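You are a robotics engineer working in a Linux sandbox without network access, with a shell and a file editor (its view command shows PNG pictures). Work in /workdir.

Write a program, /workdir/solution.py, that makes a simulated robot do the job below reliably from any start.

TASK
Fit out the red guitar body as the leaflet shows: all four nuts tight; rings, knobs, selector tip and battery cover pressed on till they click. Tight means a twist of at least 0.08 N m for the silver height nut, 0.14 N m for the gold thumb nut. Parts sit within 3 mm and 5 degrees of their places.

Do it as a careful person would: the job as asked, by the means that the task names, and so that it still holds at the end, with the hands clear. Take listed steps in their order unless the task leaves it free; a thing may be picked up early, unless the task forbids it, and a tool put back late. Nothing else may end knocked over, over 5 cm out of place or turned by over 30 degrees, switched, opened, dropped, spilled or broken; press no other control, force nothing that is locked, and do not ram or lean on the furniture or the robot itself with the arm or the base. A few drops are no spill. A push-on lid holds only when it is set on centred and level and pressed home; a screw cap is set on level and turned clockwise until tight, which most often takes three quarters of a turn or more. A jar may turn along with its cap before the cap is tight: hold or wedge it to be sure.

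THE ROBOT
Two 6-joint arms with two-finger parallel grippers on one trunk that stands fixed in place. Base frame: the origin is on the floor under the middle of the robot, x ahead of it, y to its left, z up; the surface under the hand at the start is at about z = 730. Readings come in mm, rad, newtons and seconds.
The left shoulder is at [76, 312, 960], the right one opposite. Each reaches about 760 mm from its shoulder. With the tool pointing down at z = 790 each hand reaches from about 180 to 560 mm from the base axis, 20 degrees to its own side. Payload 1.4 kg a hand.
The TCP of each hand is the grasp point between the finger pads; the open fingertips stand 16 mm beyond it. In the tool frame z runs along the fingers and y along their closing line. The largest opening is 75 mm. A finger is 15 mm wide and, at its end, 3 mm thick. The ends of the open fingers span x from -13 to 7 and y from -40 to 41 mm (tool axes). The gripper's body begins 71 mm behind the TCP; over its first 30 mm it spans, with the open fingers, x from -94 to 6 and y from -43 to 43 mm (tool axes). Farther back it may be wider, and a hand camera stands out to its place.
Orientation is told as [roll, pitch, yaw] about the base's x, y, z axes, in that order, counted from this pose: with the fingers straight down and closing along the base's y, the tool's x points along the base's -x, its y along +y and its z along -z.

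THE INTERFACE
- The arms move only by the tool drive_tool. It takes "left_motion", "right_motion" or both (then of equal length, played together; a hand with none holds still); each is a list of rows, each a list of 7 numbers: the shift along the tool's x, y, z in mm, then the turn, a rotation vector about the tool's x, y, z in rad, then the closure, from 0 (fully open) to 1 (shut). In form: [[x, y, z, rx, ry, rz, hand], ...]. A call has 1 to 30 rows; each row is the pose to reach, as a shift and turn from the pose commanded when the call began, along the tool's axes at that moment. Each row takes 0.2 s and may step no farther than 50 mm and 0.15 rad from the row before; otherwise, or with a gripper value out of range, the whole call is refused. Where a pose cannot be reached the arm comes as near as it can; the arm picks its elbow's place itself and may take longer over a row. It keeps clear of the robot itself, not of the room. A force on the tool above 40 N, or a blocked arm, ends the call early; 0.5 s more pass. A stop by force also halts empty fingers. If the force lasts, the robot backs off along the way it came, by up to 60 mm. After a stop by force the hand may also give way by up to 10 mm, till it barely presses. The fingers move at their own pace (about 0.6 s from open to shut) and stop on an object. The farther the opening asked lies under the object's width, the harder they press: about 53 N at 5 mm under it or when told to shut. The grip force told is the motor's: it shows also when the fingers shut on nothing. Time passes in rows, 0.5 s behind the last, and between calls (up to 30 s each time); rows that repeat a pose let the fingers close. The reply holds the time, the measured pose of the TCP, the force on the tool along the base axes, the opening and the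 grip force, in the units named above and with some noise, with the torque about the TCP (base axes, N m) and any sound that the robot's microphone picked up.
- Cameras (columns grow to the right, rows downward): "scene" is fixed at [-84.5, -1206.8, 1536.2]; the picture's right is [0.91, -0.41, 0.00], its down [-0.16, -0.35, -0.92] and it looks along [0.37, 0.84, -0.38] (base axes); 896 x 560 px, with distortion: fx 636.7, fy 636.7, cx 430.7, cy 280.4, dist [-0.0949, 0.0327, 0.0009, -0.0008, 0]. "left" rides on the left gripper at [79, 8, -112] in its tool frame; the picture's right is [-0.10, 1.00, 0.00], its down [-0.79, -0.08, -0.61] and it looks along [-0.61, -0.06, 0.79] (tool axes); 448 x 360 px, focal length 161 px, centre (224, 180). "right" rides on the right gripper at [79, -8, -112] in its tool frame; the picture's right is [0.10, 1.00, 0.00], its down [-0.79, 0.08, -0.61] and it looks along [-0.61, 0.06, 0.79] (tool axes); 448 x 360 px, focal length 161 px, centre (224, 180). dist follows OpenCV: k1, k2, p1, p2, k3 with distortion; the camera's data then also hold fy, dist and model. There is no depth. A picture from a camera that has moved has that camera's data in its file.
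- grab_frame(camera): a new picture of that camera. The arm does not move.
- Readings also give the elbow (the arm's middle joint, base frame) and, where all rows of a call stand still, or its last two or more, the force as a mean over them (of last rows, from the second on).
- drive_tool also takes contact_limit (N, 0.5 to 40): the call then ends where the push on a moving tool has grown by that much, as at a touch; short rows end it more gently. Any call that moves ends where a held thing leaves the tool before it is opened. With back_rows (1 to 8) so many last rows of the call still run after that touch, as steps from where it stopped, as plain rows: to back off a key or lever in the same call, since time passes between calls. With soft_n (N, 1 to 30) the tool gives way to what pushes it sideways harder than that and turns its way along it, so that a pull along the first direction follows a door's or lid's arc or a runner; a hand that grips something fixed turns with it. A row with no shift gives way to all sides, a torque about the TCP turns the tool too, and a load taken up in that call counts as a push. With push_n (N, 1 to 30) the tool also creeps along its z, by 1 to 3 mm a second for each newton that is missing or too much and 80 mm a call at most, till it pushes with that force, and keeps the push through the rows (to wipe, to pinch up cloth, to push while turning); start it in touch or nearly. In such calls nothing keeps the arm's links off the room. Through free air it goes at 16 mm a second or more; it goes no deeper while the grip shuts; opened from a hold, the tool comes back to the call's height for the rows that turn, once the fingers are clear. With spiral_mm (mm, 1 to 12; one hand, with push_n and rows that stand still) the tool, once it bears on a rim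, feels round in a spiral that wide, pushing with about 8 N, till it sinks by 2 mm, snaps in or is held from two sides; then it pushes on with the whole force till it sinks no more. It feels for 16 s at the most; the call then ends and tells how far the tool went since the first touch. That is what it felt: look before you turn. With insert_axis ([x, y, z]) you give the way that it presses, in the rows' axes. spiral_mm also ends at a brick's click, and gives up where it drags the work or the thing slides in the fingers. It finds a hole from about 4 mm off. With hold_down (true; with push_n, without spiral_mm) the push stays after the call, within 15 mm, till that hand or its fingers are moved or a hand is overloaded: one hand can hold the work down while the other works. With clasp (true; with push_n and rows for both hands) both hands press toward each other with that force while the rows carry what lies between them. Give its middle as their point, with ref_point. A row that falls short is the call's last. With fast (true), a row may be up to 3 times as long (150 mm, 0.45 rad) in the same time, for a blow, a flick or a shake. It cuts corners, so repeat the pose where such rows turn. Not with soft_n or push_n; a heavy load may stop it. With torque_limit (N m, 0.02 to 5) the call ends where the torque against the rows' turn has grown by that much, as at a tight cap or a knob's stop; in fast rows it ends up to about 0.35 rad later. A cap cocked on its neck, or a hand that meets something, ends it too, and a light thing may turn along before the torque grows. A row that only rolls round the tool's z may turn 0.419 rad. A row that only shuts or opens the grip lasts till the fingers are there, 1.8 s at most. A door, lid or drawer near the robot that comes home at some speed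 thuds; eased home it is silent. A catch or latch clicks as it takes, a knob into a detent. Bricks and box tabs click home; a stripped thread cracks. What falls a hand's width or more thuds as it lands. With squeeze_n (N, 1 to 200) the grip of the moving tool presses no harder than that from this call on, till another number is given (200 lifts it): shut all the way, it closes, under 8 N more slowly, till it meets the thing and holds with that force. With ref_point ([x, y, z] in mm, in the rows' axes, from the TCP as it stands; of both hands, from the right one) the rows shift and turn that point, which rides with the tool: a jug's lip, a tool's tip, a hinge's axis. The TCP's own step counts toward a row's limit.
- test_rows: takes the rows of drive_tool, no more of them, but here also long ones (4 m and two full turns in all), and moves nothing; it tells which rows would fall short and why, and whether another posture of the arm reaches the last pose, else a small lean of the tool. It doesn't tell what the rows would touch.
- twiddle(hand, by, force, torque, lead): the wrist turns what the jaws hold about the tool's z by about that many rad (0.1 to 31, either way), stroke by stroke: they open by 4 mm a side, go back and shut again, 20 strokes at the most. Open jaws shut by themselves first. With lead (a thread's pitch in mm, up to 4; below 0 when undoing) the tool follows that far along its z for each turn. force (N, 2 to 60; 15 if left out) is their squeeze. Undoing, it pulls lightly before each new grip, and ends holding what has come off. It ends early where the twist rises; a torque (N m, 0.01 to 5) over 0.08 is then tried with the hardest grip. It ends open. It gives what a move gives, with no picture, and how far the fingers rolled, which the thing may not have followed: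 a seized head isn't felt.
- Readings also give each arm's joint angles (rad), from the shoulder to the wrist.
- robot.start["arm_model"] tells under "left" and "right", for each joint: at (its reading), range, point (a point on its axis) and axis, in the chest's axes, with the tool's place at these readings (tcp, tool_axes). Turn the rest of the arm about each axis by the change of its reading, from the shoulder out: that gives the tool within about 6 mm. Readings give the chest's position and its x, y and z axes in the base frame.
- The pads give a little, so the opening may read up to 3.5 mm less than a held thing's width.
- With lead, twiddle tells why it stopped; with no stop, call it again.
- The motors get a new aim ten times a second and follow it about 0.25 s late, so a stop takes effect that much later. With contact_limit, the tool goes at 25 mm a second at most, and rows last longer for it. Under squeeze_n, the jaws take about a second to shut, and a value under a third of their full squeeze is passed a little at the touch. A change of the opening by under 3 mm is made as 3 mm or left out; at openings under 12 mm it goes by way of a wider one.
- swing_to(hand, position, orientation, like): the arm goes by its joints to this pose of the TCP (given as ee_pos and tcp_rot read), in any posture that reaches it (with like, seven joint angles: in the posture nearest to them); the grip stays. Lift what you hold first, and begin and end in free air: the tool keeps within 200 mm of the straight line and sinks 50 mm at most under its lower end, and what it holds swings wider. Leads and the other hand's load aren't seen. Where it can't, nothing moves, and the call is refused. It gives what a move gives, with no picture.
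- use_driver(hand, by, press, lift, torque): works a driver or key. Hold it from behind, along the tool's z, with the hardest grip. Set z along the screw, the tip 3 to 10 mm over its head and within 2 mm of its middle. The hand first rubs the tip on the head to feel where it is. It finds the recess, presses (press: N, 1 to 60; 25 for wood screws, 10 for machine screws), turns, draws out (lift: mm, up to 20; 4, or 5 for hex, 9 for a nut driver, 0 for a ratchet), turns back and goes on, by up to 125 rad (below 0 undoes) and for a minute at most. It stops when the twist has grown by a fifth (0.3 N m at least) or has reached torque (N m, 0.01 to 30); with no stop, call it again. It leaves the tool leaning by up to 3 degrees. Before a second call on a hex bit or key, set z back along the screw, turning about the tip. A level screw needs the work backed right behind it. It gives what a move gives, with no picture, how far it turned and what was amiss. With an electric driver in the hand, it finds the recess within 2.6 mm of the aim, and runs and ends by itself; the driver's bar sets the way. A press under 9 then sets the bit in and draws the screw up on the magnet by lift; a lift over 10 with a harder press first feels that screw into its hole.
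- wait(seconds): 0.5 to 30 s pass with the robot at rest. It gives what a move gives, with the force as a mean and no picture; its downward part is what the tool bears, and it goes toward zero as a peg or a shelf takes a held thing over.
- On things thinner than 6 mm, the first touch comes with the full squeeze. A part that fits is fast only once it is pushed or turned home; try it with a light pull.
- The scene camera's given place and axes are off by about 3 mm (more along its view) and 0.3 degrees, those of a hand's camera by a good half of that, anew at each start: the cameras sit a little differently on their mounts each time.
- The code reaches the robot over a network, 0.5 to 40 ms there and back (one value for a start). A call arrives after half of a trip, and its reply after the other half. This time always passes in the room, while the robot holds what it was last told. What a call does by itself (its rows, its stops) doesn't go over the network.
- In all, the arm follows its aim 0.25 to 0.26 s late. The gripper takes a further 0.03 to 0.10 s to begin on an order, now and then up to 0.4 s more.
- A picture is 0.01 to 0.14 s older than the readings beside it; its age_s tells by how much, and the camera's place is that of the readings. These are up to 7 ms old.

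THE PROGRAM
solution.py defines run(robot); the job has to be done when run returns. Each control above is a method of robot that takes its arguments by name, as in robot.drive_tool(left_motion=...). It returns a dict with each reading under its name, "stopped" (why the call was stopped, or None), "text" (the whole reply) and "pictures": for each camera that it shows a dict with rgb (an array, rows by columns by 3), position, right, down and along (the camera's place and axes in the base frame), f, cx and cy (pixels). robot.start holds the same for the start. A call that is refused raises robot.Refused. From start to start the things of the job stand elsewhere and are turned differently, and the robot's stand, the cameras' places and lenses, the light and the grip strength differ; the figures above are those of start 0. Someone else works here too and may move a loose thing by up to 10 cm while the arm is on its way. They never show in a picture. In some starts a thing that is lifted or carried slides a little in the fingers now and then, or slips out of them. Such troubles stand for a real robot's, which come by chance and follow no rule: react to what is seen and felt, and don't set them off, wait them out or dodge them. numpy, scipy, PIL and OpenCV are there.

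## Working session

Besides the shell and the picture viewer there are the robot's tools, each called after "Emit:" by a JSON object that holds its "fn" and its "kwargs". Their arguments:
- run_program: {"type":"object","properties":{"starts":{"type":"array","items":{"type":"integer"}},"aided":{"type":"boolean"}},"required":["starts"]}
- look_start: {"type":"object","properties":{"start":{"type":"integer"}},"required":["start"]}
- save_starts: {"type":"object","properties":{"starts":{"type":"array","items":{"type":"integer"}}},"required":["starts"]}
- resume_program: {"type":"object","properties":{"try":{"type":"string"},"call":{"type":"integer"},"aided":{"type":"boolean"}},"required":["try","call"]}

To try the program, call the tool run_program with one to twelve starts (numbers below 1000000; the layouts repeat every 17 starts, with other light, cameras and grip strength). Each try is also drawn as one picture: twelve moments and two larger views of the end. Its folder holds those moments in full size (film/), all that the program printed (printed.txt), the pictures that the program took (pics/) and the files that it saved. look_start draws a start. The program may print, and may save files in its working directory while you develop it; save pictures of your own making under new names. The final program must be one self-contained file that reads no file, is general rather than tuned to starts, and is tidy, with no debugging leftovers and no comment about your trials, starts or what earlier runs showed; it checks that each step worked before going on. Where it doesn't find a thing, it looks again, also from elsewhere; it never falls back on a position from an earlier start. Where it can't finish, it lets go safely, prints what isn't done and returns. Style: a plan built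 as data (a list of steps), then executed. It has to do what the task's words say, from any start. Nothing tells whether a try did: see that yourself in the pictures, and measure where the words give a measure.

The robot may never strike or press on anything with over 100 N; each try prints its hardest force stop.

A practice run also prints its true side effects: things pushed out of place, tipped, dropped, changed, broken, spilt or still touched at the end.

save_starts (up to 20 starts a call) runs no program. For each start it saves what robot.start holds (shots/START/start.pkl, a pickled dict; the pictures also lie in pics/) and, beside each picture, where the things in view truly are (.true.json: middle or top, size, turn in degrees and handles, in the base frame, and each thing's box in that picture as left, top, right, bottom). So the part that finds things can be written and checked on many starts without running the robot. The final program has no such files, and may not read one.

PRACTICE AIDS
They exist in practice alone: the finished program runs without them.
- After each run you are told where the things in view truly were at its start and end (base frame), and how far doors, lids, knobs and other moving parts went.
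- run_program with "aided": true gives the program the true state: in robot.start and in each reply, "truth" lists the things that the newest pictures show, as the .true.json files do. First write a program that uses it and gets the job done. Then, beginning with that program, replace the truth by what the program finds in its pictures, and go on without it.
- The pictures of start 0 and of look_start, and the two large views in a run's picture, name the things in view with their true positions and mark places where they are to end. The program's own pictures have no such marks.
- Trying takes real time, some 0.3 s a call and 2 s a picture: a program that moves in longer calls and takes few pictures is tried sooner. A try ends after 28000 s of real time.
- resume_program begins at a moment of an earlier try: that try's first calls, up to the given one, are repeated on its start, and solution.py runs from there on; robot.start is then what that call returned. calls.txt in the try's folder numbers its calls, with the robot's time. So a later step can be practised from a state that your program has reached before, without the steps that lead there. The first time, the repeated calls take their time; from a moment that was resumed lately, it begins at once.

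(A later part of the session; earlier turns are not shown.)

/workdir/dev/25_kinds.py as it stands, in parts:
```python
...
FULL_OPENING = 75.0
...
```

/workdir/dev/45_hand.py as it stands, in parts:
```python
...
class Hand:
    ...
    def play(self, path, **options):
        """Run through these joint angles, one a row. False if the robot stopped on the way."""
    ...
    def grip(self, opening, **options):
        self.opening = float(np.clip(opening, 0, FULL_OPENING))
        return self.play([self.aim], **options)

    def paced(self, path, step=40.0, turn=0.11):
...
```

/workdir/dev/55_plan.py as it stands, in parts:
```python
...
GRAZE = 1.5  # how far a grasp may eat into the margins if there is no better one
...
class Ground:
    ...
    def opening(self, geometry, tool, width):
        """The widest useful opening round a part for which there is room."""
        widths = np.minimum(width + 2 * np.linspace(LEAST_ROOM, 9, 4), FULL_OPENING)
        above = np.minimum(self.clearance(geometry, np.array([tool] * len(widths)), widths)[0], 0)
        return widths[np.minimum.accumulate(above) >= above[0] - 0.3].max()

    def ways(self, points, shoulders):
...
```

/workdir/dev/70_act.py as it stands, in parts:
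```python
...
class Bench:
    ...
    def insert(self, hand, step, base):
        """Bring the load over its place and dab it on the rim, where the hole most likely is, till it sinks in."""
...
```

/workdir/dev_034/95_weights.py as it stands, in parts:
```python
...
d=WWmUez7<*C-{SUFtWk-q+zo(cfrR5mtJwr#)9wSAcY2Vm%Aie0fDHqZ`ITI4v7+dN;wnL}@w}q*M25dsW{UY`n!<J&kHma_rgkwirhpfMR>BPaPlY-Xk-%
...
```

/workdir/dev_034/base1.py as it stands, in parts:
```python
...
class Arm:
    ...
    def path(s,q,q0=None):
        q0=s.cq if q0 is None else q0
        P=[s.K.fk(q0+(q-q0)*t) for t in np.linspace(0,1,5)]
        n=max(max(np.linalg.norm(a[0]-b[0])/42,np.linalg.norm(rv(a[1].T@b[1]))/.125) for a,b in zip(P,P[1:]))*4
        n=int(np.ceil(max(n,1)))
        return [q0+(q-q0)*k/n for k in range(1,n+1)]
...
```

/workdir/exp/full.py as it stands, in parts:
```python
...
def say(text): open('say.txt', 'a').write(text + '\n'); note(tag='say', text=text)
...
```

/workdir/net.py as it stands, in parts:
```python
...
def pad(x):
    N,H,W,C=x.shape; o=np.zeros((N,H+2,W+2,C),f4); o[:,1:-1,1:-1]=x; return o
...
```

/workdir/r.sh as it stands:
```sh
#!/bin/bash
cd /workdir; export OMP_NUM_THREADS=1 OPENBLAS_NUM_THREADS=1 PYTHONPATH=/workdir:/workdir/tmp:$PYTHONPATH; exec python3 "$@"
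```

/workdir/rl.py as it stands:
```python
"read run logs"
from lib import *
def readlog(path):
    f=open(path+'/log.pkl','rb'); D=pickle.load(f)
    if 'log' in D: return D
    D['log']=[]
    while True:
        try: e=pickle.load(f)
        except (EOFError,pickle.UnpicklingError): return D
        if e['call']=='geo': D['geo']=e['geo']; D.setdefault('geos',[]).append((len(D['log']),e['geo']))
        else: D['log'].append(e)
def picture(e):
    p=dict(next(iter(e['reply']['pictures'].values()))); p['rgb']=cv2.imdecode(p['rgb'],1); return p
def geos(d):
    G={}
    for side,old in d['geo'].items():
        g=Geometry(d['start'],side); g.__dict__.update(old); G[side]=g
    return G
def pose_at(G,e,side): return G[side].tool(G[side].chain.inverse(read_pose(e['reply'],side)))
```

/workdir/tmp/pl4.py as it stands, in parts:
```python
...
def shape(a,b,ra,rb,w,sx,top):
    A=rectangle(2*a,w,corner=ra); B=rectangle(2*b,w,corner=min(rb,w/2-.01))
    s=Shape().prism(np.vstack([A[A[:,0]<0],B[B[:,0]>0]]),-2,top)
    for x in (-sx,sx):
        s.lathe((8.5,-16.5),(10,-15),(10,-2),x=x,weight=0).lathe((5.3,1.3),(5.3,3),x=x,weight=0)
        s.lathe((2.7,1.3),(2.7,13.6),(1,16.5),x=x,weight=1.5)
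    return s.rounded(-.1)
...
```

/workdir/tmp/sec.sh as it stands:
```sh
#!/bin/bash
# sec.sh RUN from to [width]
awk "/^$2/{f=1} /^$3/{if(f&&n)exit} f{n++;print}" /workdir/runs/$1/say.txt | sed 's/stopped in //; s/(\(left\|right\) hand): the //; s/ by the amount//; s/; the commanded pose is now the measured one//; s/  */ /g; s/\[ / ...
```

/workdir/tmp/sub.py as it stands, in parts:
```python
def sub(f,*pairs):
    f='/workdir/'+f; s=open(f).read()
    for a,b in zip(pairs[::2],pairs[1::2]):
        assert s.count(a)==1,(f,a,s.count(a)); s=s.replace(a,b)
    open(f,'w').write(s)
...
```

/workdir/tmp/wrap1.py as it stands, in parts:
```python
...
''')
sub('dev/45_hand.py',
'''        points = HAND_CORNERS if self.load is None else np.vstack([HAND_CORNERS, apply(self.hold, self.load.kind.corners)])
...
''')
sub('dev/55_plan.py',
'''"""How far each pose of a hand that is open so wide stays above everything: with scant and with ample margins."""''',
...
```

```bash
cd /workdir && cat tmp/calls.py; grep -n "" runs/035_start200/calls.txt | sed -n 1030,1062p | cut -c1-160; ./r.sh tmp/calls.py 035_start200 1030 1062 | cut -c1-230
```

```text
"calls.py RUN a b [names]: calls with tool pose in the guitar frame"
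from rl import *
d=readlog('/workdir/runs/'+sys.argv[1]); a,b=int(sys.argv[2]),int(sys.argv[3]); G=geos(d); n=0
for at,e in enumerate(d['log']):
    if e['call']!='note': n=e['n']
    if not a<=n<=b: continue
    if e.get('tag')=='say' and not e['text'].startswith(('    load','    base')): print('      ',e['text'][:110])
    if e['call']=='note': continue
    r=e['reply']
    if e['call']=='grab_frame':
        print(n,'pic',*['%s %s y%d T%s'%(t['name'][-8:],[int(x) for x in t['centre']],t['yaw'],t.get('tilt')) for t in r.get('truth') or [] if any(k in t['name'] for k in sys.argv[4:])]); continue
    s=e['args'].get('hand') or ('left' if 'left_motion' in e['args'] else 'right'); g=G[s]; g.__dict__.update(next((x for x in d['geos'] if x[0]>at),d['geos'][-1])[1][s])
    T=g.tool(g.chain.inverse(read_pose(r,s)))
    print(n,e['call'][:5],s[0],len(e['args'].get(s+'_motion',[])),T[:3,3].round(1),'tilt %.0f'%np.degrees(angle(T[:3,2],-Z)),'F',r[s+'_ft_force'],'w',r[s+'_width'],r['stopped'] or '')
1030:1030 2290.5 s drive_tool
1031:1031 2290.5 s grab_frame
1032:1032 2294.6 s drive_tool
1033:1033 2295.3 s swing_to
1034:1034 2295.3 s grab_frame
1035:1035 2299.0 s drive_tool
1036:1036 2302.3 s drive_tool
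1037:1037 2302.3 s grab_frame
1038:1038 2305.9 s drive_tool
1039:1039 2309.2 s drive_tool
1040:1040 2312.5 s drive_tool
1041:1041 2315.9 s drive_tool
1042:1042 2319.2 s drive_tool
1043:1043 2320.9 s drive_tool
1044:1044 2323.8 s drive_tool
1045:1045 2326.8 s drive_tool
1046:1046 2328.3 s drive_tool
1047:1047 2328.3 s grab_frame
1048:1048 2332.1 s drive_tool
1049:1049 2335.5 s drive_tool
1050:1050 2338.8 s drive_tool
1051:1051 2340.7 s drive_tool
1052:1052 2343.8 s drive_tool
1053:1053 2346.8 s drive_tool
1054:1054 2348.0 s drive_tool
1055:1055 2353.5 s drive_tool
1056:1056 2355.8 s drive_tool
1057:1057 2355.9 s grab_frame
1058:1058 2360.4 s drive_tool
1059:1059 2361.2 s swing_to
1060:1060 2361.9 s swing_to
1061:1061 2364.6 s drive_tool
1062:1062 2368.6 s drive_tool
1030 drive l 7 [ 156.1 -131.2   26. ] tilt 15 F [1.1, 1.0, -3.8] w 24.8 
1031 pic
         fitting at tilt 17 lift 0.0
1032 drive l 16 [-100.    85.5   49.7] tilt 16 F [-4.7, 2.5, -1.4] w 24.8 
1033 swing l 0 [-101.    85.6   49.5] tilt 16 F [-0.4, 0.8, 0.1] w 24.8 
1034 pic
1035 drive l 15 [-92.4  86.7  32. ] tilt 15 F [-4.2, 1.5, -0.3] w 24.8 
1036 drive l 14 [-92.7  87.7  35.3] tilt 15 F [-4.4, 2.1, -1.9] w 24.8 
1037 pic
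1038 drive l 14 [-89.7  89.9  31.1] tilt 13 F [-2.2, -0.2, -1.7] w 24.8 
1039 drive l 14 [-89.6  90.4  37.5] tilt 14 F [-5.9, 1.1, -1.2] w 24.8 
1040 drive l 14 [-89.2  92.7  33.5] tilt 13 F [-3.1, 0.6, -0.9] w 24.8 
1041 drive l 14 [-90.8  89.7  31.3] tilt 13 F [-3.3, 1.5, -2.1] w 24.8 
1042 drive l 14 [-90.7  87.4  32.6] tilt 13 F [-4.8, 2.2, -2.6] w 24.8 
1043 drive l 6 [-91.5  87.3  25.8] tilt 13 F [-0.3, 0.2, 1.9] w 24.8 
1044 drive l 12 [-91.4  87.6  24.7] tilt 13 F [5.3, -0.7, 5.9] w 24.8 
1045 drive l 12 [-91.4  87.9  24.4] tilt 13 F [0.3, 0.5, 4.5] w 24.8 
         dab 0 aim [0. 0.] top 22.5 landed [-0.6 -1.4 22.6] now [-0.4 -0.8 21.6]
1046 drive l 5 [-88.9  93.8  51.9] tilt 14 F [8.6, -3.2, 0.2] w 24.8 
1047 pic
1048 drive l 15 [-88.7  95.2  38.4] tilt 16 F [0.6, -0.3, 0.6] w 24.8 
1049 drive l 14 [-91.2  88.2  30.4] tilt 15 F [-4.2, 1.1, -1.5] w 24.8 
1050 drive l 14 [-90.1  93.6  36.2] tilt 16 F [-2.7, -0.3, -1.6] w 24.8 
1051 drive l 7 [-91.3  89.5  18.3] tilt 15 F [-7.1, 0.6, 0.7] w 24.8 
         dab 1 aim [0.2 0.2] top 22.5 landed [-0.4 -1.4 15. ] now [-0.4 -1.4 15. ]
1052 drive l 13 [-92.3  89.5   6.4] tilt 16 F [-7.8, 2.6, -0.2] w 24.8 
         sink left 2.6 z 5.7 F [-7.8, 2.6, -0.2] w 24.8
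1053 drive l 12 [-92.9  88.    2.2] tilt 15 F [-10.3, 2.7, 0.9] w 24.8 
         sink left -0.9 z 2.2 F [-10.3, 2.7, 0.9] w 24.8
1054 drive l 1 [-93.5  87.7   1.3] tilt 15 F [-7.7, 1.8, 3.2] w 29.9 
1055 drive l 1 [-93.2  89.5   1.8] tilt 15 F [2.7, -1.1, 4.4] w 38.2 
1056 drive l 9 [-90.5  88.   31.3] tilt 14 F [-13.7, 2.5, -13.4] w 38.3 
1057 pic
           wider 0.19 0.17 [-13.  -11.3   2. ]
         inspect 0.38/0.42 found 21/23 like -0.28 off [ 0.3  0.7  0.   0.   0.  -0.3] true [-86.7  87.9  10. ] yaw -9
1058 drive l 24 [-90.7  84.7  38. ] tilt 13 F [-3.6, 1.5, -3.7] w 38.7 stopped in row 11 (left hand): the arm was blocked (hand on something outside); the commanded pose is now the measured one
1059 swing l 0 [-88.9  86.1  21. ] tilt 14 F [2.8, -0.7, -6.8] w 38.9 
         TROUBLE the arm was stopped on its way | stops so far: 1 | stopped in row 11 (left hand): the arm was blocke
1060 swing l 0 [-91.4  85.7   8.5] tilt 14 F [1.6, 1.3, -7.0] w 39.1 
1061 drive l 11 [-84.  103.5  37.5] tilt 15 F [-13.5, 3.3, -13.9] w 39.2 
1062 drive l 17 [-76.9  60.9  25.4] tilt 8 F [16.3, -4.0, -13.6] w 39.1 
```

```bash
cd /workdir && cat > tmp/blk.py <<'EOF'
"blk.py RUN..: openings that fell short"
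from rl import *
import glob
for run in sys.argv[1:]:
  for p in sorted(glob.glob('/workdir/runs/%s_start*'%run)):
    try: d=readlog(p)
    except Exception as e: print(p,e); continue
    step=''; last={}; out=[]; bat=[]
    for e in d['log']:
        if e.get('tag')=='say' and not e['text'].startswith(' '): step=e['text'].split(' t ')[0]
        if e['call']!='drive_tool': continue
        s='left' if 'left_motion' in e['args'] else 'right'; rows=e['args'][s+'_motion']; ask=75*(1-rows[-1][6]); w=e['reply'][s+'_width']
        if len(rows)==1 and ask>last.get(s,(0,0))[0]+1:
            if w<ask-1.2: out.append('%s #%d ask %.1f got %.1f ff %.0f'%(step,e['n'],ask,w,e['reply'][s+'_finger_force']))
            if step=='battery': bat.append('%.0f/%.0f'%(ask,w))
        last[s]=(ask,w)
    print(p[-12:],' '.join(bat[-3:]),'|',' ; '.join(out[:6]))
EOF
./r.sh tmp/blk.py 035 034 | cut -c1-260; grep -n "battery\|BATTERY" dev/20_shapes.py dev/25_kinds.py | cut -c1-200; sed -n '/def hand_pieces/,/^HAND_TIP/p' dev/20_shapes.py
```

```text
035_start188 44/44 52/52 66/66 | 
035_start189 44/44 52/52 66/66 | 
035_start190 44/44 52/52 66/66 | 
035_start192 38/38 52/52 66/66 | 
035_start193 44/44 52/52 66/66 | 
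035_start194 44/44 52/52 66/66 | 
035_start195 44/44 52/52 66/66 | 
035_start196 44/44 30/30 35/35 | 
035_start197 52/52 66/66 | 
035_start198 44/44 52/52 66/66 | 
035_start200 9/10 9/10 9/10 | battery #1055 ask 43.8 got 38.2 ff 0
035_start202 35/35 52/52 66/66 | 
034_start170 44/44 52/52 66/66 | 
034_start171 44/44 52/52 66/66 | thumb nut #665 ask 23.3 got 21.8 ff 6
034_start172 44/44 52/52 66/66 | 
034_start173 9/10 52/52 66/66 | 
034_start175 44/44 52/52 66/66 | 
034_start176 44/44 52/52 66/66 | 
034_start180 52/52 66/66 | 
034_start182 44/44 30/30 35/35 | 
034_start183 44/44 30/30 38/38 | 
034_start184 66/66 30/30 38/38 | 
034_start185 38/38 52/52 66/66 | 
034_start186 44/44 30/30 35/35 | 
dev/20_shapes.py:37:def battery_shape():
dev/20_shapes.py:111:PLATE_AT, BATTERY_AT, SELECTOR_AT = (-94.0, -83.1), (-88.5, 88.0), (65.7, -78.2)
dev/20_shapes.py:126:            "battery": pocket(np.vstack([half, -half]) + BATTERY_AT, 22.5,
dev/20_shapes.py:127:                              rectangle(49.5, 27.4, *BATTERY_AT), rectangle(21.2, 48, *BATTERY_AT)),
dev/25_kinds.py:178:BATTERY = Kind("battery", battery_shape(),
dev/25_kinds.py:190:COVER = Kind("battery cover", cover_shape(),
dev/25_kinds.py:196:KINDS = [TAILPIECE, HEIGHT_NUT, BRIDGE, THUMB_NUT, SILVER_PICKUP, BLACK_PICKUP, RING, BATTERY, SELECTOR, PLATE,
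def hand_pieces(width):
    return [(FINGERS[side], frame([0, side * width / 2, 0])) for side in (-1, 1)] + [(PALM, np.eye(4))]


# The guitar body's frame lies in its top face, with x toward the neck.
OUTLINE = np.array([
    (-170, 0), (-167, 35), (-160, 66), (-144, 97), (-119, 118), (-91, 126), (-56, 124), (-35, 114), (-10, 97),
    (10, 90), (30, 88), (50, 93), (81, 104), (116, 108), (147, 102), (167, 90), (172, 77), (162, 60), (131, 50),
    (111, 35), (106, 19), (106, -22), (94, -48), (107, -73), (107, -94), (93, -106), (71, -109), (40, -100),
    (15, -90), (-5, -87), (-30, -92), (-56, -106), (-81, -123), (-111, -126), (-137, -117), (-154, -97),
    (-165, -63), (-169, -30)], float)
BOARD, TABLE = rectangle(850, 330, 3.2, -20.1), rectangle(1400, 470, 0, 15)
LEAFLET_X, LEAFLET_Y, LEAFLET_SLOPE = 240, 198, 3.0  # the room that the leaflet takes as it leans behind the board
TAIL_X, TAIL_Y, TAIL_TOP = -126.5, 41.0, 25.0
BRIDGE_X, BRIDGE_Y, BRIDGE_TOP = -79.3, 37.0, 21.0
PICKUP_X = (-28.5, 47.6)
PLATE_AT, BATTERY_AT, SELECTOR_AT = (-94.0, -83.1), (-88.5, 88.0), (65.7, -78.2)


def pocket_shapes():
    """Each pocket's rim, and the hollow under it."""
    def pocket(rim, depth, *hollows):
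        hollow = Shape()
        for outline in hollows or [rim]:
            hollow.prism(outline, -depth, 1, weight=0)
        return Shape(3).mark(rim, 0, rim=True), hollow
    corner = np.array([[49.5, 27.4], [21.2, 27.4], [21.2, 48]]) / 2
    half = np.vstack([corner, corner[::-1] * [-1, 1]])
    return {"silver pickup": pocket(rectangle(38.9, 70.9, PICKUP_X[0]), 14),
            "black pickup": pocket(rectangle(38.9, 70.9, PICKUP_X[1]), 14),
            "plate": pocket(rectangle(79.2, 21.7, *PLATE_AT), 17),
            "battery": pocket(np.vstack([half, -half]) + BATTERY_AT, 22.5,
                              rectangle(49.5, 27.4, *BATTERY_AT), rectangle(21.2, 48, *BATTERY_AT)),
            "selector": pocket(circle(9.5, *SELECTOR_AT, 16), 18)}


class Body(Shape):
    """The guitar body, which hides what lies behind it or in it, except through its pockets."""

    def __init__(self):
        super().__init__()
        x, y = OUTLINE.T
        for part in (x <= -30, (x >= -35) & (x <= 50), (x >= 30) & (y > 0), (x >= 40) & (x <= 107) & (y < 95)):
            self.prism(OUTLINE[part], BOARD_Z - BODY_Z, -0.5, weight=0)

    def blocks(self, points, eye):
        hidden = super().blocks(points, eye)
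        under = points[hidden]
        crossing = under + (eye - under) * (-under[:, 2:] / (eye[2] - under[:, 2:]))
        hidden[hidden] = np.min([np.maximum(hollow.gap(crossing), hollow.gap(under) - 4) for hollow in HOLLOWS], 0) > 0
        return hidden


def posts_shape():
    shape = Shape(2)
    for x, y, top in ((TAIL_X, TAIL_Y, TAIL_TOP), (BRIDGE_X, BRIDGE_Y, BRIDGE_TOP)):
        for side in (-1, 1):
            shape.lathe((2.2, 0), (2.2, top - 1.5), (1, top), x=x, y=side * y)
    return shape


POCKETS = {name: rim for name, (rim, _) in pocket_shapes().items()}
HOLLOWS = [hollow for _, hollow in pocket_shapes().values()]
BODY, POSTS = Body(), posts_shape()
BODY_PLAY = spread([1.5, 1.5, 0.05], [1e-4, 1e-4, 0.008])  # how far the body shifts between its pegs
BOARD_MARKS = [(Shape(10).mark(BOARD, BOARD_Z - BODY_Z, weight=0.7), np.eye(4))]
LEAFLET = Shape().solid((rectangle(2 * LEAFLET_X, 100, 0, LEAFLET_Y + 50), TABLE_Z - BODY_Z),
                        (rectangle(2 * LEAFLET_X, 10, 0, LEAFLET_Y + 95), 280), weight=0)
FIXTURES = [(BODY, np.eye(4)), (LEAFLET, np.eye(4))]
```

```bash
cd /workdir && tmp/sec.sh 035_start194 "^silver pickup" "^black pickup" 170 | grep -v "^ miss" | head -130
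```

```text
silver pickup t 2338 call 1056 real 1655 cpu 159
 seen [0.58] [0.8] [-452. -104.5 -29.3] T90 err [0.7 -0.4 -0.3] trueT 90
 plan 18.7 take 4.1 onward 5.7 stops 112
 seen [0.56, 0.63] [0.79, 0.56] [-452.2 -104.8 -29.3] T90 err [0.5 -0.7 -0.3] trueT 90
 left tilt 45 final False opening 75 miss [1.8 0. -1.9]
 width 72.2 of 70.0
 load 0.46 found 75/88 value -0.85 gain 0.10 moved 2.6 err [-8.5 0.3 -2.3] trueT 90
 put at [-348. -114. -36.] tilt 45 slant 0 lift 0.0 miss [-0.5 -0.2 -0.8]
 seen [-0.11] [0.51] [-354.4 -116.6 -17.3] T90 err [-3.8 0.5 5.7] trueT 180
 searching for the silver pickup
 seen [-0.15] [0.84] [-350.4 -117.4 -23.4] T180 err [0.3 -0.3 -0.4] trueT 180
 plan 43.0 take 1.1 onward 5.7 stops 112
 seen [-0.31, 0.04] [0.5, 0.48] [-354.9 -115.8 -17.3] T90 err [-4.3 1.3 5.7] trueT 180
 seen [0.01] [0.37] [-359. -102.9 -17.3] T90 err [-8.3 14.2 5.7] trueT 180
 seen [-0.19] [0.5] [-355.5 -117.1 -17.3] T90 err [-4.8 -0. 5.7] trueT 180
 searching for the silver pickup
 searching for the silver pickup
 seen [-0.24] [0.5] [-355.2 -116.8 -17.3] T90 err [-4.6 0.3 5.7] trueT 180
 TROUBLE no way was found to take the silver pickup | 
 searching for the silver pickup
 seen [-0.19] [0.47] [-347.9 -114.1 -17.3] T90 err [2.7 3. 5.7] trueT 180
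 searching for the silver pickup
 searching for the silver pickup
 seen [-0.27] [0.46] [-348.2 -114.1 -17.3] T90 err [2.5 3. 5.7] trueT 180
 searching for the silver pickup
 seen [-0.14] [0.5] [-354. -116.3 -17.3] T90 err [-3.4 0.8 5.7] trueT 180
 searching for the silver pickup
 TROUBLE no way was found to take the silver pickup | 
 searching for the silver pickup
 seen [-0.21] [0.48] [-347.9 -114. -17.3] T90 err [2.8 3.1 5.7] trueT 180
 searching for the silver pickup
 seen [-0.13] [0.51] [-354.1 -116.1 -17.3] T90 err [-3.5 1. 5.7] trueT 180
 searching for the silver pickup
 seen [-0.3] [0.61] [-350.9 -117.4 -23. ] T0 err [-0.3 -0.3 0. ] trueT 180
 searching for the silver pickup
 seen [-0.19] [0.48] [-348.1 -114. -17.3] T90 err [2.5 3.1 5.7] trueT 180
 searching for the silver pickup
 seen [-0.14] [0.5] [-355.5 -116.8 -17.3] T90 err [-4.8 0.3 5.7] trueT 180
 TROUBLE no way was found to take the silver pickup | 
 searching for the silver pickup
 seen [-0.18] [0.46] [-347.8 -114. -17.3] T90 err [2.9 3.1 5.7] trueT 180
 searching for the silver pickup
 searching for the silver pickup
 seen [-0.13] [0.47] [-349. -113.8 -16.4] T80 err [1.6 3.3 6.6] trueT 180
 searching for the silver pickup
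 seen [-0.17] [0.45] [-354.9 -116.6 -17.3] T90 err [-4.3 0.5 5.7] trueT 180
 searching for the silver pickup
 seen [-0.19] [0.82] [-350.6 -117.3 -23.4] T180 err [0. -0.2 -0.4] trueT 180
 plan 33.8 take 1.1 onward 5.7 stops 112
 seen [-0.19, -0.21] [0.83, 0.47] [-350.6 -117.2 -23.4] T180 err [0.1 -0.1 -0.4] trueT 180
 seen [-0.0] [0.53] [-354. -114. -17.3] T90 err [-3.3 3.1 5.7] trueT 180
 left tilt 37 final False opening 75 miss [0.3 -0.4 -1.4]
 width 69.6 of 70.0
 load 0.65 found 56/82 value -0.32 gain 0.00 moved 2.7 err [-1. -1.5 -2.4] trueT 179
 put at [-234. -114. -36.] tilt 50 slant -0 lift 0.0 miss [-0.5 -0.3 0.6]
 seen [0.07] [0.7] [-235.6 -113.5 -17.8] T84 err [2. -1.4 -0.8] trueT 90
 plan 24.0 take 4.0 onward 5.7 stops 112
 seen [-0.05, -0.27] [0.7, 0.7] [-238. -113.5 -17.3] T90 err [-0.3 -1.4 -0.3] trueT 90
 plan 24.1 take 4.0 onward 5.7 stops 112
 left tilt 23 final False opening 75 miss [0.7 -0.6 -0.6]
 width 69.6 of 70.0
 load 0.77 found 70/64 value -0.13 gain 0.07 moved 0.7 err [-0.7 -0.3 -0.9] trueT 90
 put at [-348. -114. -36.] tilt 61 slant 6 lift 0.0 miss [0. -0.3 0.7]
 seen [0.98] [0.55] [-348.3 -115.7 -23. ] T0 err [0.4 -0.6 0. ] trueT 0
 plan 7.4 take 1.1 onward 5.7 stops 0
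 seen [0.98, 0.72] [0.55, 0.49] [-348.2 -115.4 -23. ] T0 err [0.5 -0.3 0. ] trueT 0
 left tilt 30 final True opening 56 miss [1.2 0.6 0.6]
 width 37.2 of 38.0
 load 0.58 found 85/85 value 0.70 gain 0.00 moved 0.6 err [0. -0.4 -0.2] trueT 0
 fitting at tilt 30 lift 0.0
 load 0.56 found 84/87 value 0.56 gain 0.01 moved 1.1 err [-4.6 -2.5 -0.8] trueT 1
 load 0.56 found 85/87 value 0.60 gain 0.00 moved 0.9 err [-4.9 -2.7 -0.2] trueT 2
 dab 0 aim [0. 0.] top 14.0 landed [0.3 -2. 11.8] now [1.5 -0.3 3.1]
 sink left 0.9 z 20.9 F [6.6, -4.1, 0.0] w 37.2
 inspect 0.69/0.70 found 100/102 like 0.86 off [0.3 -0.8 0.8 0.3 0.1 -0.8] true [-22.6 2.9 -1. ] yaw 87.0 T 0
```

View /workdir/runs/035_start194/film.png

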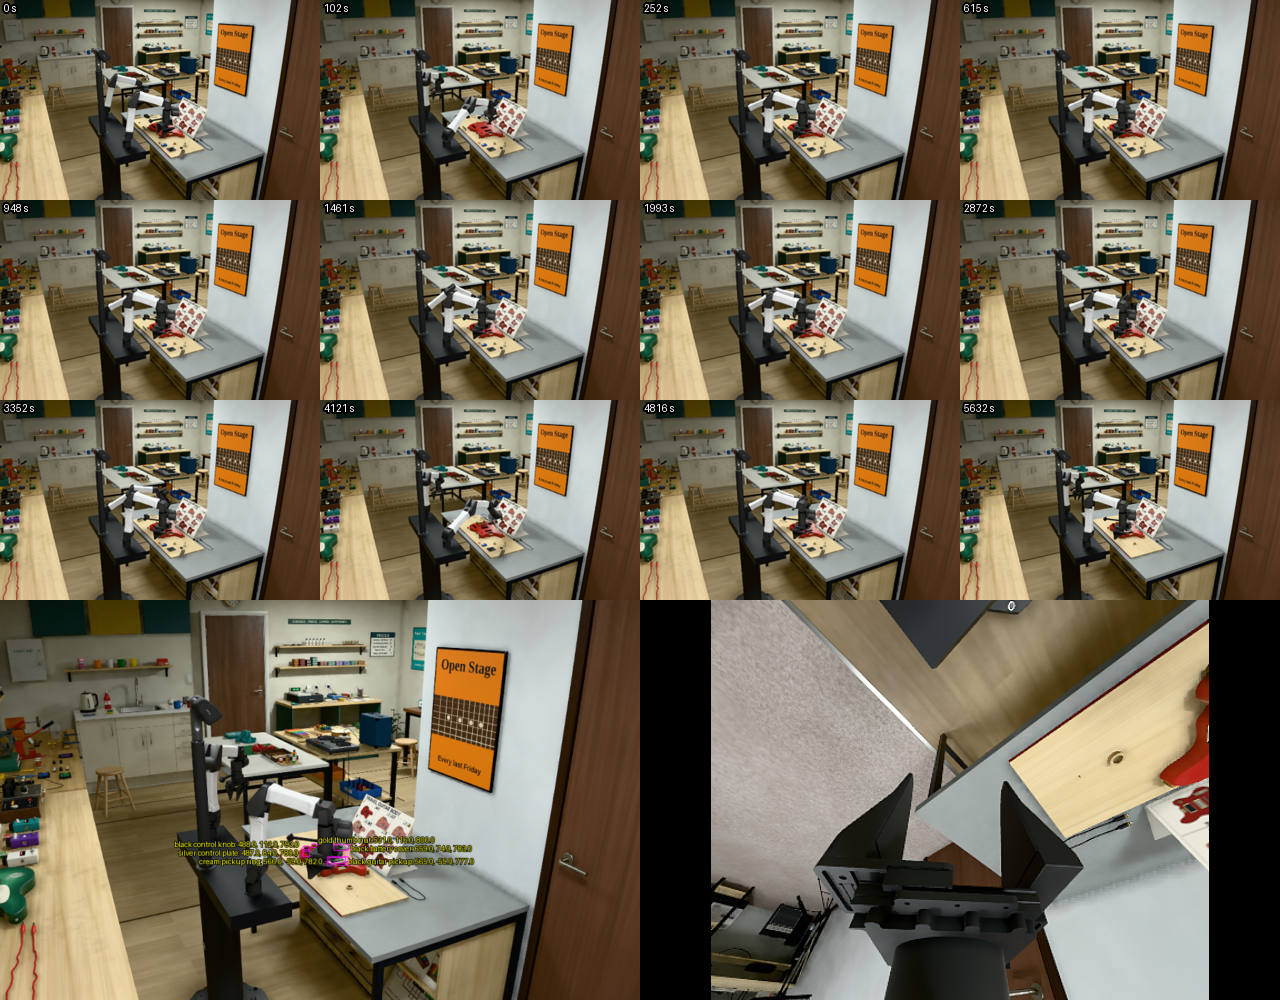

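```bash
cd /workdir && python3 - <<'EOF'
import sys; sys.path.insert(0,'tmp')
from sub import sub
sub('dev/45_hand.py',
'''        self.opening = float(np.clip(opening, 0, FULL_OPENING))
        return self.play([self.aim], **options)
''','''        """Set the fingers. If something stops them as they open, they back off, lest they wedge in it."""
        before, self.opening = self.width, float(np.clip(opening, 0, FULL_OPENING))
        self.play([self.aim], **options)
        if self.width < self.opening - 2:
            say(f"    fingers blocked at {self.width} of {self.opening:.1f}")
            self.opening = max(self.width - 5, (before + self.width) / 2)
            self.play([self.aim])
''')
sub('dev/55_plan.py',
'''        return widths[np.minimum.accumulate(above) >= above[0] - 0.3].max()
''','''        return widths[np.minimum.accumulate(above) >= max(above[0] - 0.3, -3 * GRAZE)].max(initial=widths[0])
''')
EOF
grep -n "\.grip(" dev/*.py | grep -v "^\S*\s*hand.grip\|^\S*\s*self.grip"; cat tmp/pv.py | head -30; cat tmp/ex2.py | head -40; cat tmp/ld.py | head -30; sed -n 160,200p dev/25_kinds.py
```

```text
"pv.py RUN 'step-regex' x y z radius [n] : crops of the pictures of a step round a spot -> tmp/a.png"
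from rl import *
import re
def views(run,pat,upto=None):
    d=readlog('/workdir/runs/'+run); G=geos(d); snaps=d['geos']; pose={}; width={}; on=False; out=[]
    for at,e in enumerate(d['log']):
        if e.get('tag')=='say' and not e['text'].startswith(' '): on=bool(re.match(pat,e['text']))
        for side in G:
            if 'reply' in e and side+'_width' in e['reply']: width[side]=e['reply'][side+'_width']; pose[side]=read_pose(e['reply'],side)
        if on and e['call']=='grab_frame':
            side=e['args']['camera']; g=G[side]; g.__dict__.update(next((s for s in snaps if s[0]>at),snaps[-1])[1][side])
            q=g.chain.inverse(pose[side]); T=g.tool(q)
            v=View(picture(e),T@g.mount,[(sh,T@l) for sh,l in hand_pieces(width[side])]); v.tool=T; v.n=e['n']; v.e=e; v.g=g; v.q=q; v.side=side; out.append(v)
    return out
if __name__=='__main__':
    p=np.array(sys.argv[3:6],float); r=float(sys.argv[6]); n=int(sys.argv[7]) if len(sys.argv)>7 else 12; ims=[]
    for v in views(sys.argv[1],sys.argv[2]):
        if np.linalg.norm(v.eye-p)<260 and v.shows(p[None],5)[0] and len(ims)<n:
            im=cv2.resize(v.rgb[...,::-1],None,fx=4,fy=4,interpolation=cv2.INTER_CUBIC); c=cut(im,v,p,r*v.f/v.project(p)[1],4,240); cv2.putText(c,str(v.n),(2,12),0,.45,(0,255,255),1); ims.append(c)
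    montage(ims,6,'tmp/a.png')
"ex2.py RUN : gather the examine cases of a run -> data/ex2_RUN.pkl ; cases() yields them"
from rl import *
import collections,os
NAMES = {'black guitar pickup': 'black pickup', 'silver guitar pickup': 'silver pickup', 'silver guitar bridge': 'bridge', 'gold tailpiece': 'tailpiece', 'silver control plate': 'control plate', 'pickup selector': 'selector', 'blue preamp battery': 'battery', 'cream pickup ring': 'ring', 'silver height nut': 'height nut', 'gold thumb nut': 'thumb nut', 'black control knob': 'knob', 'orange selector tip': 'selector tip', 'black battery cover': 'battery cover'}
KN={k.name:k for k in KINDS}
def gather(run):
    out=[];P={}
    for path in sorted(glob.glob(f'/workdir/runs/{run}_start*')):
        d=readlog(path); name=path.split('/')[-1]; b=d['geo']['left']['body']
        B=frame([1.35,.9,0])@inv(frame([467+50*round((b[0,3]-467)/50),42+50*round((b[1,3]-42)/50),778],rot(-np.pi/2*Z)))
        pics={};width={}
        for e in d['log']:
            for s in ('left','right'):
                if 'reply' in e and s+'_width' in e['reply']: width[s]=e['reply'][s+'_width']
            if e['call']=='grab_frame': pics[e['n']]=(e,width[e['args']['camera']])
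            if e.get('tag')=='examine':
                ts=[(apply(B,t['centre']),t) for t in pics[e['views'][-1][0]][0]['reply'].get('truth') or [] if NAMES.get(t['name'])==e['kind']]
                p,t=min(ts,key=lambda a:np.linalg.norm(a[0]-e['spot'])) if ts else (None,None)
                for n,_,_ in e['views']: P[name,n]=(next(iter(pics[n][0]['reply']['pictures'].values())),pics[n][1])
                out.append(dict(run=name,kind=e['kind'],spot=e['spot'],pose=e['pose'],shown=e['shown'],views=e['views'],parts=e['parts'],true=p,t=t))
    pickle.dump((out,P),open(f'/workdir/data/ex2_{run}.pkl','wb')); print(run,len(out))
def cases(run,kinds=None):
    out,P=pickle.load(open(f'/workdir/data/ex2_{run}.pkl','rb')); cache={}
    for c in out:
        if kinds and c['kind'] not in kinds: continue
        vs=[]
        for n,pose,tool in c['views']:
            key=(c['run'],n)
            if key not in cache:
                if len(cache)>12: cache.pop(next(iter(cache)))
                p=dict(P[key][0]); p['rgb']=cv2.imdecode(p['rgb'],1)
                v=View(p,pose,[(s,tool@l) for s,l in hand_pieces(P[key][1])]); v.tool=tool; v.n=n; cache[key]=v
            vs.append(cache[key])
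        c=dict(c); c['vs']=vs; c['K']=KN[c['kind']]; c['others']=[Part(KN[n],p,fitted=True) for n,p in c['parts']]
        yield c
def err(c,pose):
    T=np.degrees(angle(pose[:3,2],Z)); t=c['t'].get('tilt') or 0
    return np.linalg.norm(pose[:3,3]-c['true']),min(abs(T-t),abs(180-T-t) if 'nut' in c['kind'] or c['K'] is BATTERY else 999),T,t
def bad(c,e): return e[0]>3.3 or e[1]*c['K'].radius/57>3
if __name__=='__main__':
"ld.py RUN:call .. : picture with the old (red) and the new (green) hold"
from rl import *
ims=[]
for a in sys.argv[1:]:
    run,n=a.split(':'); n=int(n); d=readlog('/workdir/runs/'+run); pic=None
    for e in d['log']:
        if e['call']=='grab_frame': pic=e
        if e.get('tag')=='load' and pic['n']==n: break
    kind=next(k for k in KINDS if k.name==e['kind']); v=View(picture(pic),e['view'])
    side=pic['args']['camera']; G=geos(d)[side]; tool=e['view']@inv(G.mount); hold=inv(tool)@e['pose']
    old=frame(hold[:3,3]-e['twist'][:3],rot(-e['twist'][3:])@hold[:3,:3])
    im=cv2.resize(v.rgb[...,::-1],None,fx=5,fy=5,interpolation=cv2.INTER_CUBIC); r=max(22,kind.radius*1.5)
    ims.append(cut(im,v,e['pose'][:3,3],r,5,330))
    ims.append(cut(draw(v,kind.shape,tool@old,im.copy(),5,(0,0,255)),v,e['pose'][:3,3],r,5,330))
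    ims.append(cut(draw(v,kind.shape,e['pose'],im.copy(),5),v,e['pose'][:3,3],r,5,330))
    print(a,[ (t['name'],t['centre'],t.get('tilt')) for t in pic['reply']['truth'] if e['kind'].split()[-1] in t['name'] and t['centre'][2]>770])
montage(ims,3,'tmp/a.png')
PICKUP_PINCHES = [Pinch((0, 0, 3), X, 38, 10 * Z), Pinch((0, 0, 0), Y, 70, 12 * Z, 3),
                  Pinch((0, 0, 0), Z, 26, 12 * X, 1, final=False)]
TAILPIECE = Kind("tailpiece", bar_shape(18, 102, 6.5, 41, 3.8),
                 [Pinch((0, y, 0), X, 18, 6.5 * Z, abs(y) / 15, final=abs(y) < 30) for y in (0, -22, 22, -44, 44)]
                 + [Pinch((0, 0, 0), Z, 13, 9 * X, 1, final=False)], lies=SIDES + (-Z,), rests=SIDES)
HEIGHT_NUT = Kind("height nut", nut_shape(9.9, 4, 2.7),
                  [Pinch((0, 0, 0), Y, 20, 4 * Z), Pinch((0, 0, 0), Z, 8, 8 * X, 1, final=False)],
                  ROUND, True, 0.55, lies=(Z, X), rests=(Z, X), count=2, gilt=(0, 0.35))
BRIDGE = Kind("bridge", bar_shape(14, 92, 5, 37, 3.3),
              [Pinch((0, y, 0), X, 14, 5 * Z, abs(y) / 15, final=abs(y) < 30) for y in (0, -20, 20, -40, 40)]
              + [Pinch((0, 0, 0), Z, 10, 7 * X, 1, final=False)], lies=SIDES + (-Z,), rests=SIDES)
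THUMB_NUT = Kind("thumb nut", nut_shape(10.4, 6, 3.3),
                 [Pinch((0, 0, 0), Y, 21, 6 * Z), Pinch((0, 0, 0), Z, 12, 8 * X, 1, final=False)],
                 ROUND, topple=0.55, lies=(Z, X, -Z), rests=(Z, X), count=2, gold=-np.inf, gilt=(0.2, 1), plain=True)
SILVER_PICKUP, BLACK_PICKUP = (Kind(colour + " pickup", pickup_shape(), PICKUP_PINCHES, topple=0.4,
                                    lies=SIDES + (-Z,), rests=SIDES) for colour in ("silver", "black"))
RING = Kind("ring", ring_shape(),
            [Pinch((0, 0, 0), X, 52, 4 * Z), *wall_pinches(41, Y, 10, 9), *wall_pinches(22.9, X, 6.2, 24)], count=2)
BATTERY = Kind("battery", battery_shape(),
               either_way(Pinch((0, 0, 0), Y, 26, 8.5 * Z), Pinch((0, 0, 0), X, 48, 8.5 * Z, 1),
                          Pinch((0, 0, 0), Z, 17, 12 * Y, 1, final=False)),
               1, topple=0.4, lies=(Z, Y, -Y, -Z), rests=(Z, Y, -Y))
SELECTOR = Kind("selector", selector_shape(),
                [Pinch((0, 0, 0.4), Y, 15, 4.1 * Z), Pinch((0, 0, 12), Y, 3.6, 7 * Z, 2.5),
                 Pinch((0, 0, -4.4), Y, 32, 4 * Z, 3, final=False)], ROUND, lies=(Z, np.array([0.897, 0, 0.442])))
PLATE = Kind("control plate", plate_shape(),
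             either_way(*[Pinch((x, 0, -0.3), Y, 30, 8 * X, abs(x) / 15, final=not x) for x in (0, -SHAFT_X, SHAFT_X)],
                        *[Pinch((x, 0, 9), rot(turn * Z) @ X, 5.4, 5 * Z, 2, final=False)
                          for x in (-SHAFT_X, SHAFT_X) for turn in np.arange(4) * np.pi / 4]),
             1, lies=(Z, np.array([0, 0.933, 0.359]), np.array([0, -0.933, 0.359])), topple=0.3)
COVER = Kind("battery cover", cover_shape(),
             [Pinch((0, 0, 4), Y, 11.2, 5 * Z), Pinch((0, 0, 4), X, 33, 5 * Z, 0.5)], topple=0.4)
TIP = Kind("selector tip", tip_shape(), [Pinch((0, 0, -1.5), Y, 12, 7.5 * Z)], ROUND, topple=0.27,
           lies=(Z, X), rests=(Z, X))
KNOB = Kind("knob", knob_shape(), [Pinch((0, 0, -1), Y, 21, 7 * Z), Pinch((0, 0, 0), Z, 17, 8 * X, 1, final=False)],
            ROUND, topple=0.4, lies=(Z, X, -Z), rests=(Z, X), count=2, gold=8.3)
KINDS = [TAILPIECE, HEIGHT_NUT, BRIDGE, THUMB_NUT, SILVER_PICKUP, BLACK_PICKUP, RING, BATTERY, SELECTOR, PLATE,
         COVER, TIP, KNOB]


@dataclass(eq=False)
```

```bash
cd /workdir && ./r.sh tmp/pv.py 035_start194 "silver pickup" -452 -104 -29 60 6 && cp tmp/a.png tmp/a1.png && ./r.sh tmp/pv.py 035_start194 "silver pickup" -350 -117 -23 60 18 && python3 -c "
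import cv2,numpy as np
a=cv2.imread('tmp/a1.png');b=cv2.imread('tmp/a.png');w=max(a.shape[1],b.shape[1])
cv2.imwrite('tmp/a.png',np.vstack([np.pad(x,((0,0),(0,w-x.shape[1]),(0,0))) for x in (a,b)]))"; tail -2 tmp/net6.txt; pgrep -af net.py
```

```text
35000 4462s loss 0.1919 up 0.117 
40000 5331s loss 0.1954 up 0.082 
```

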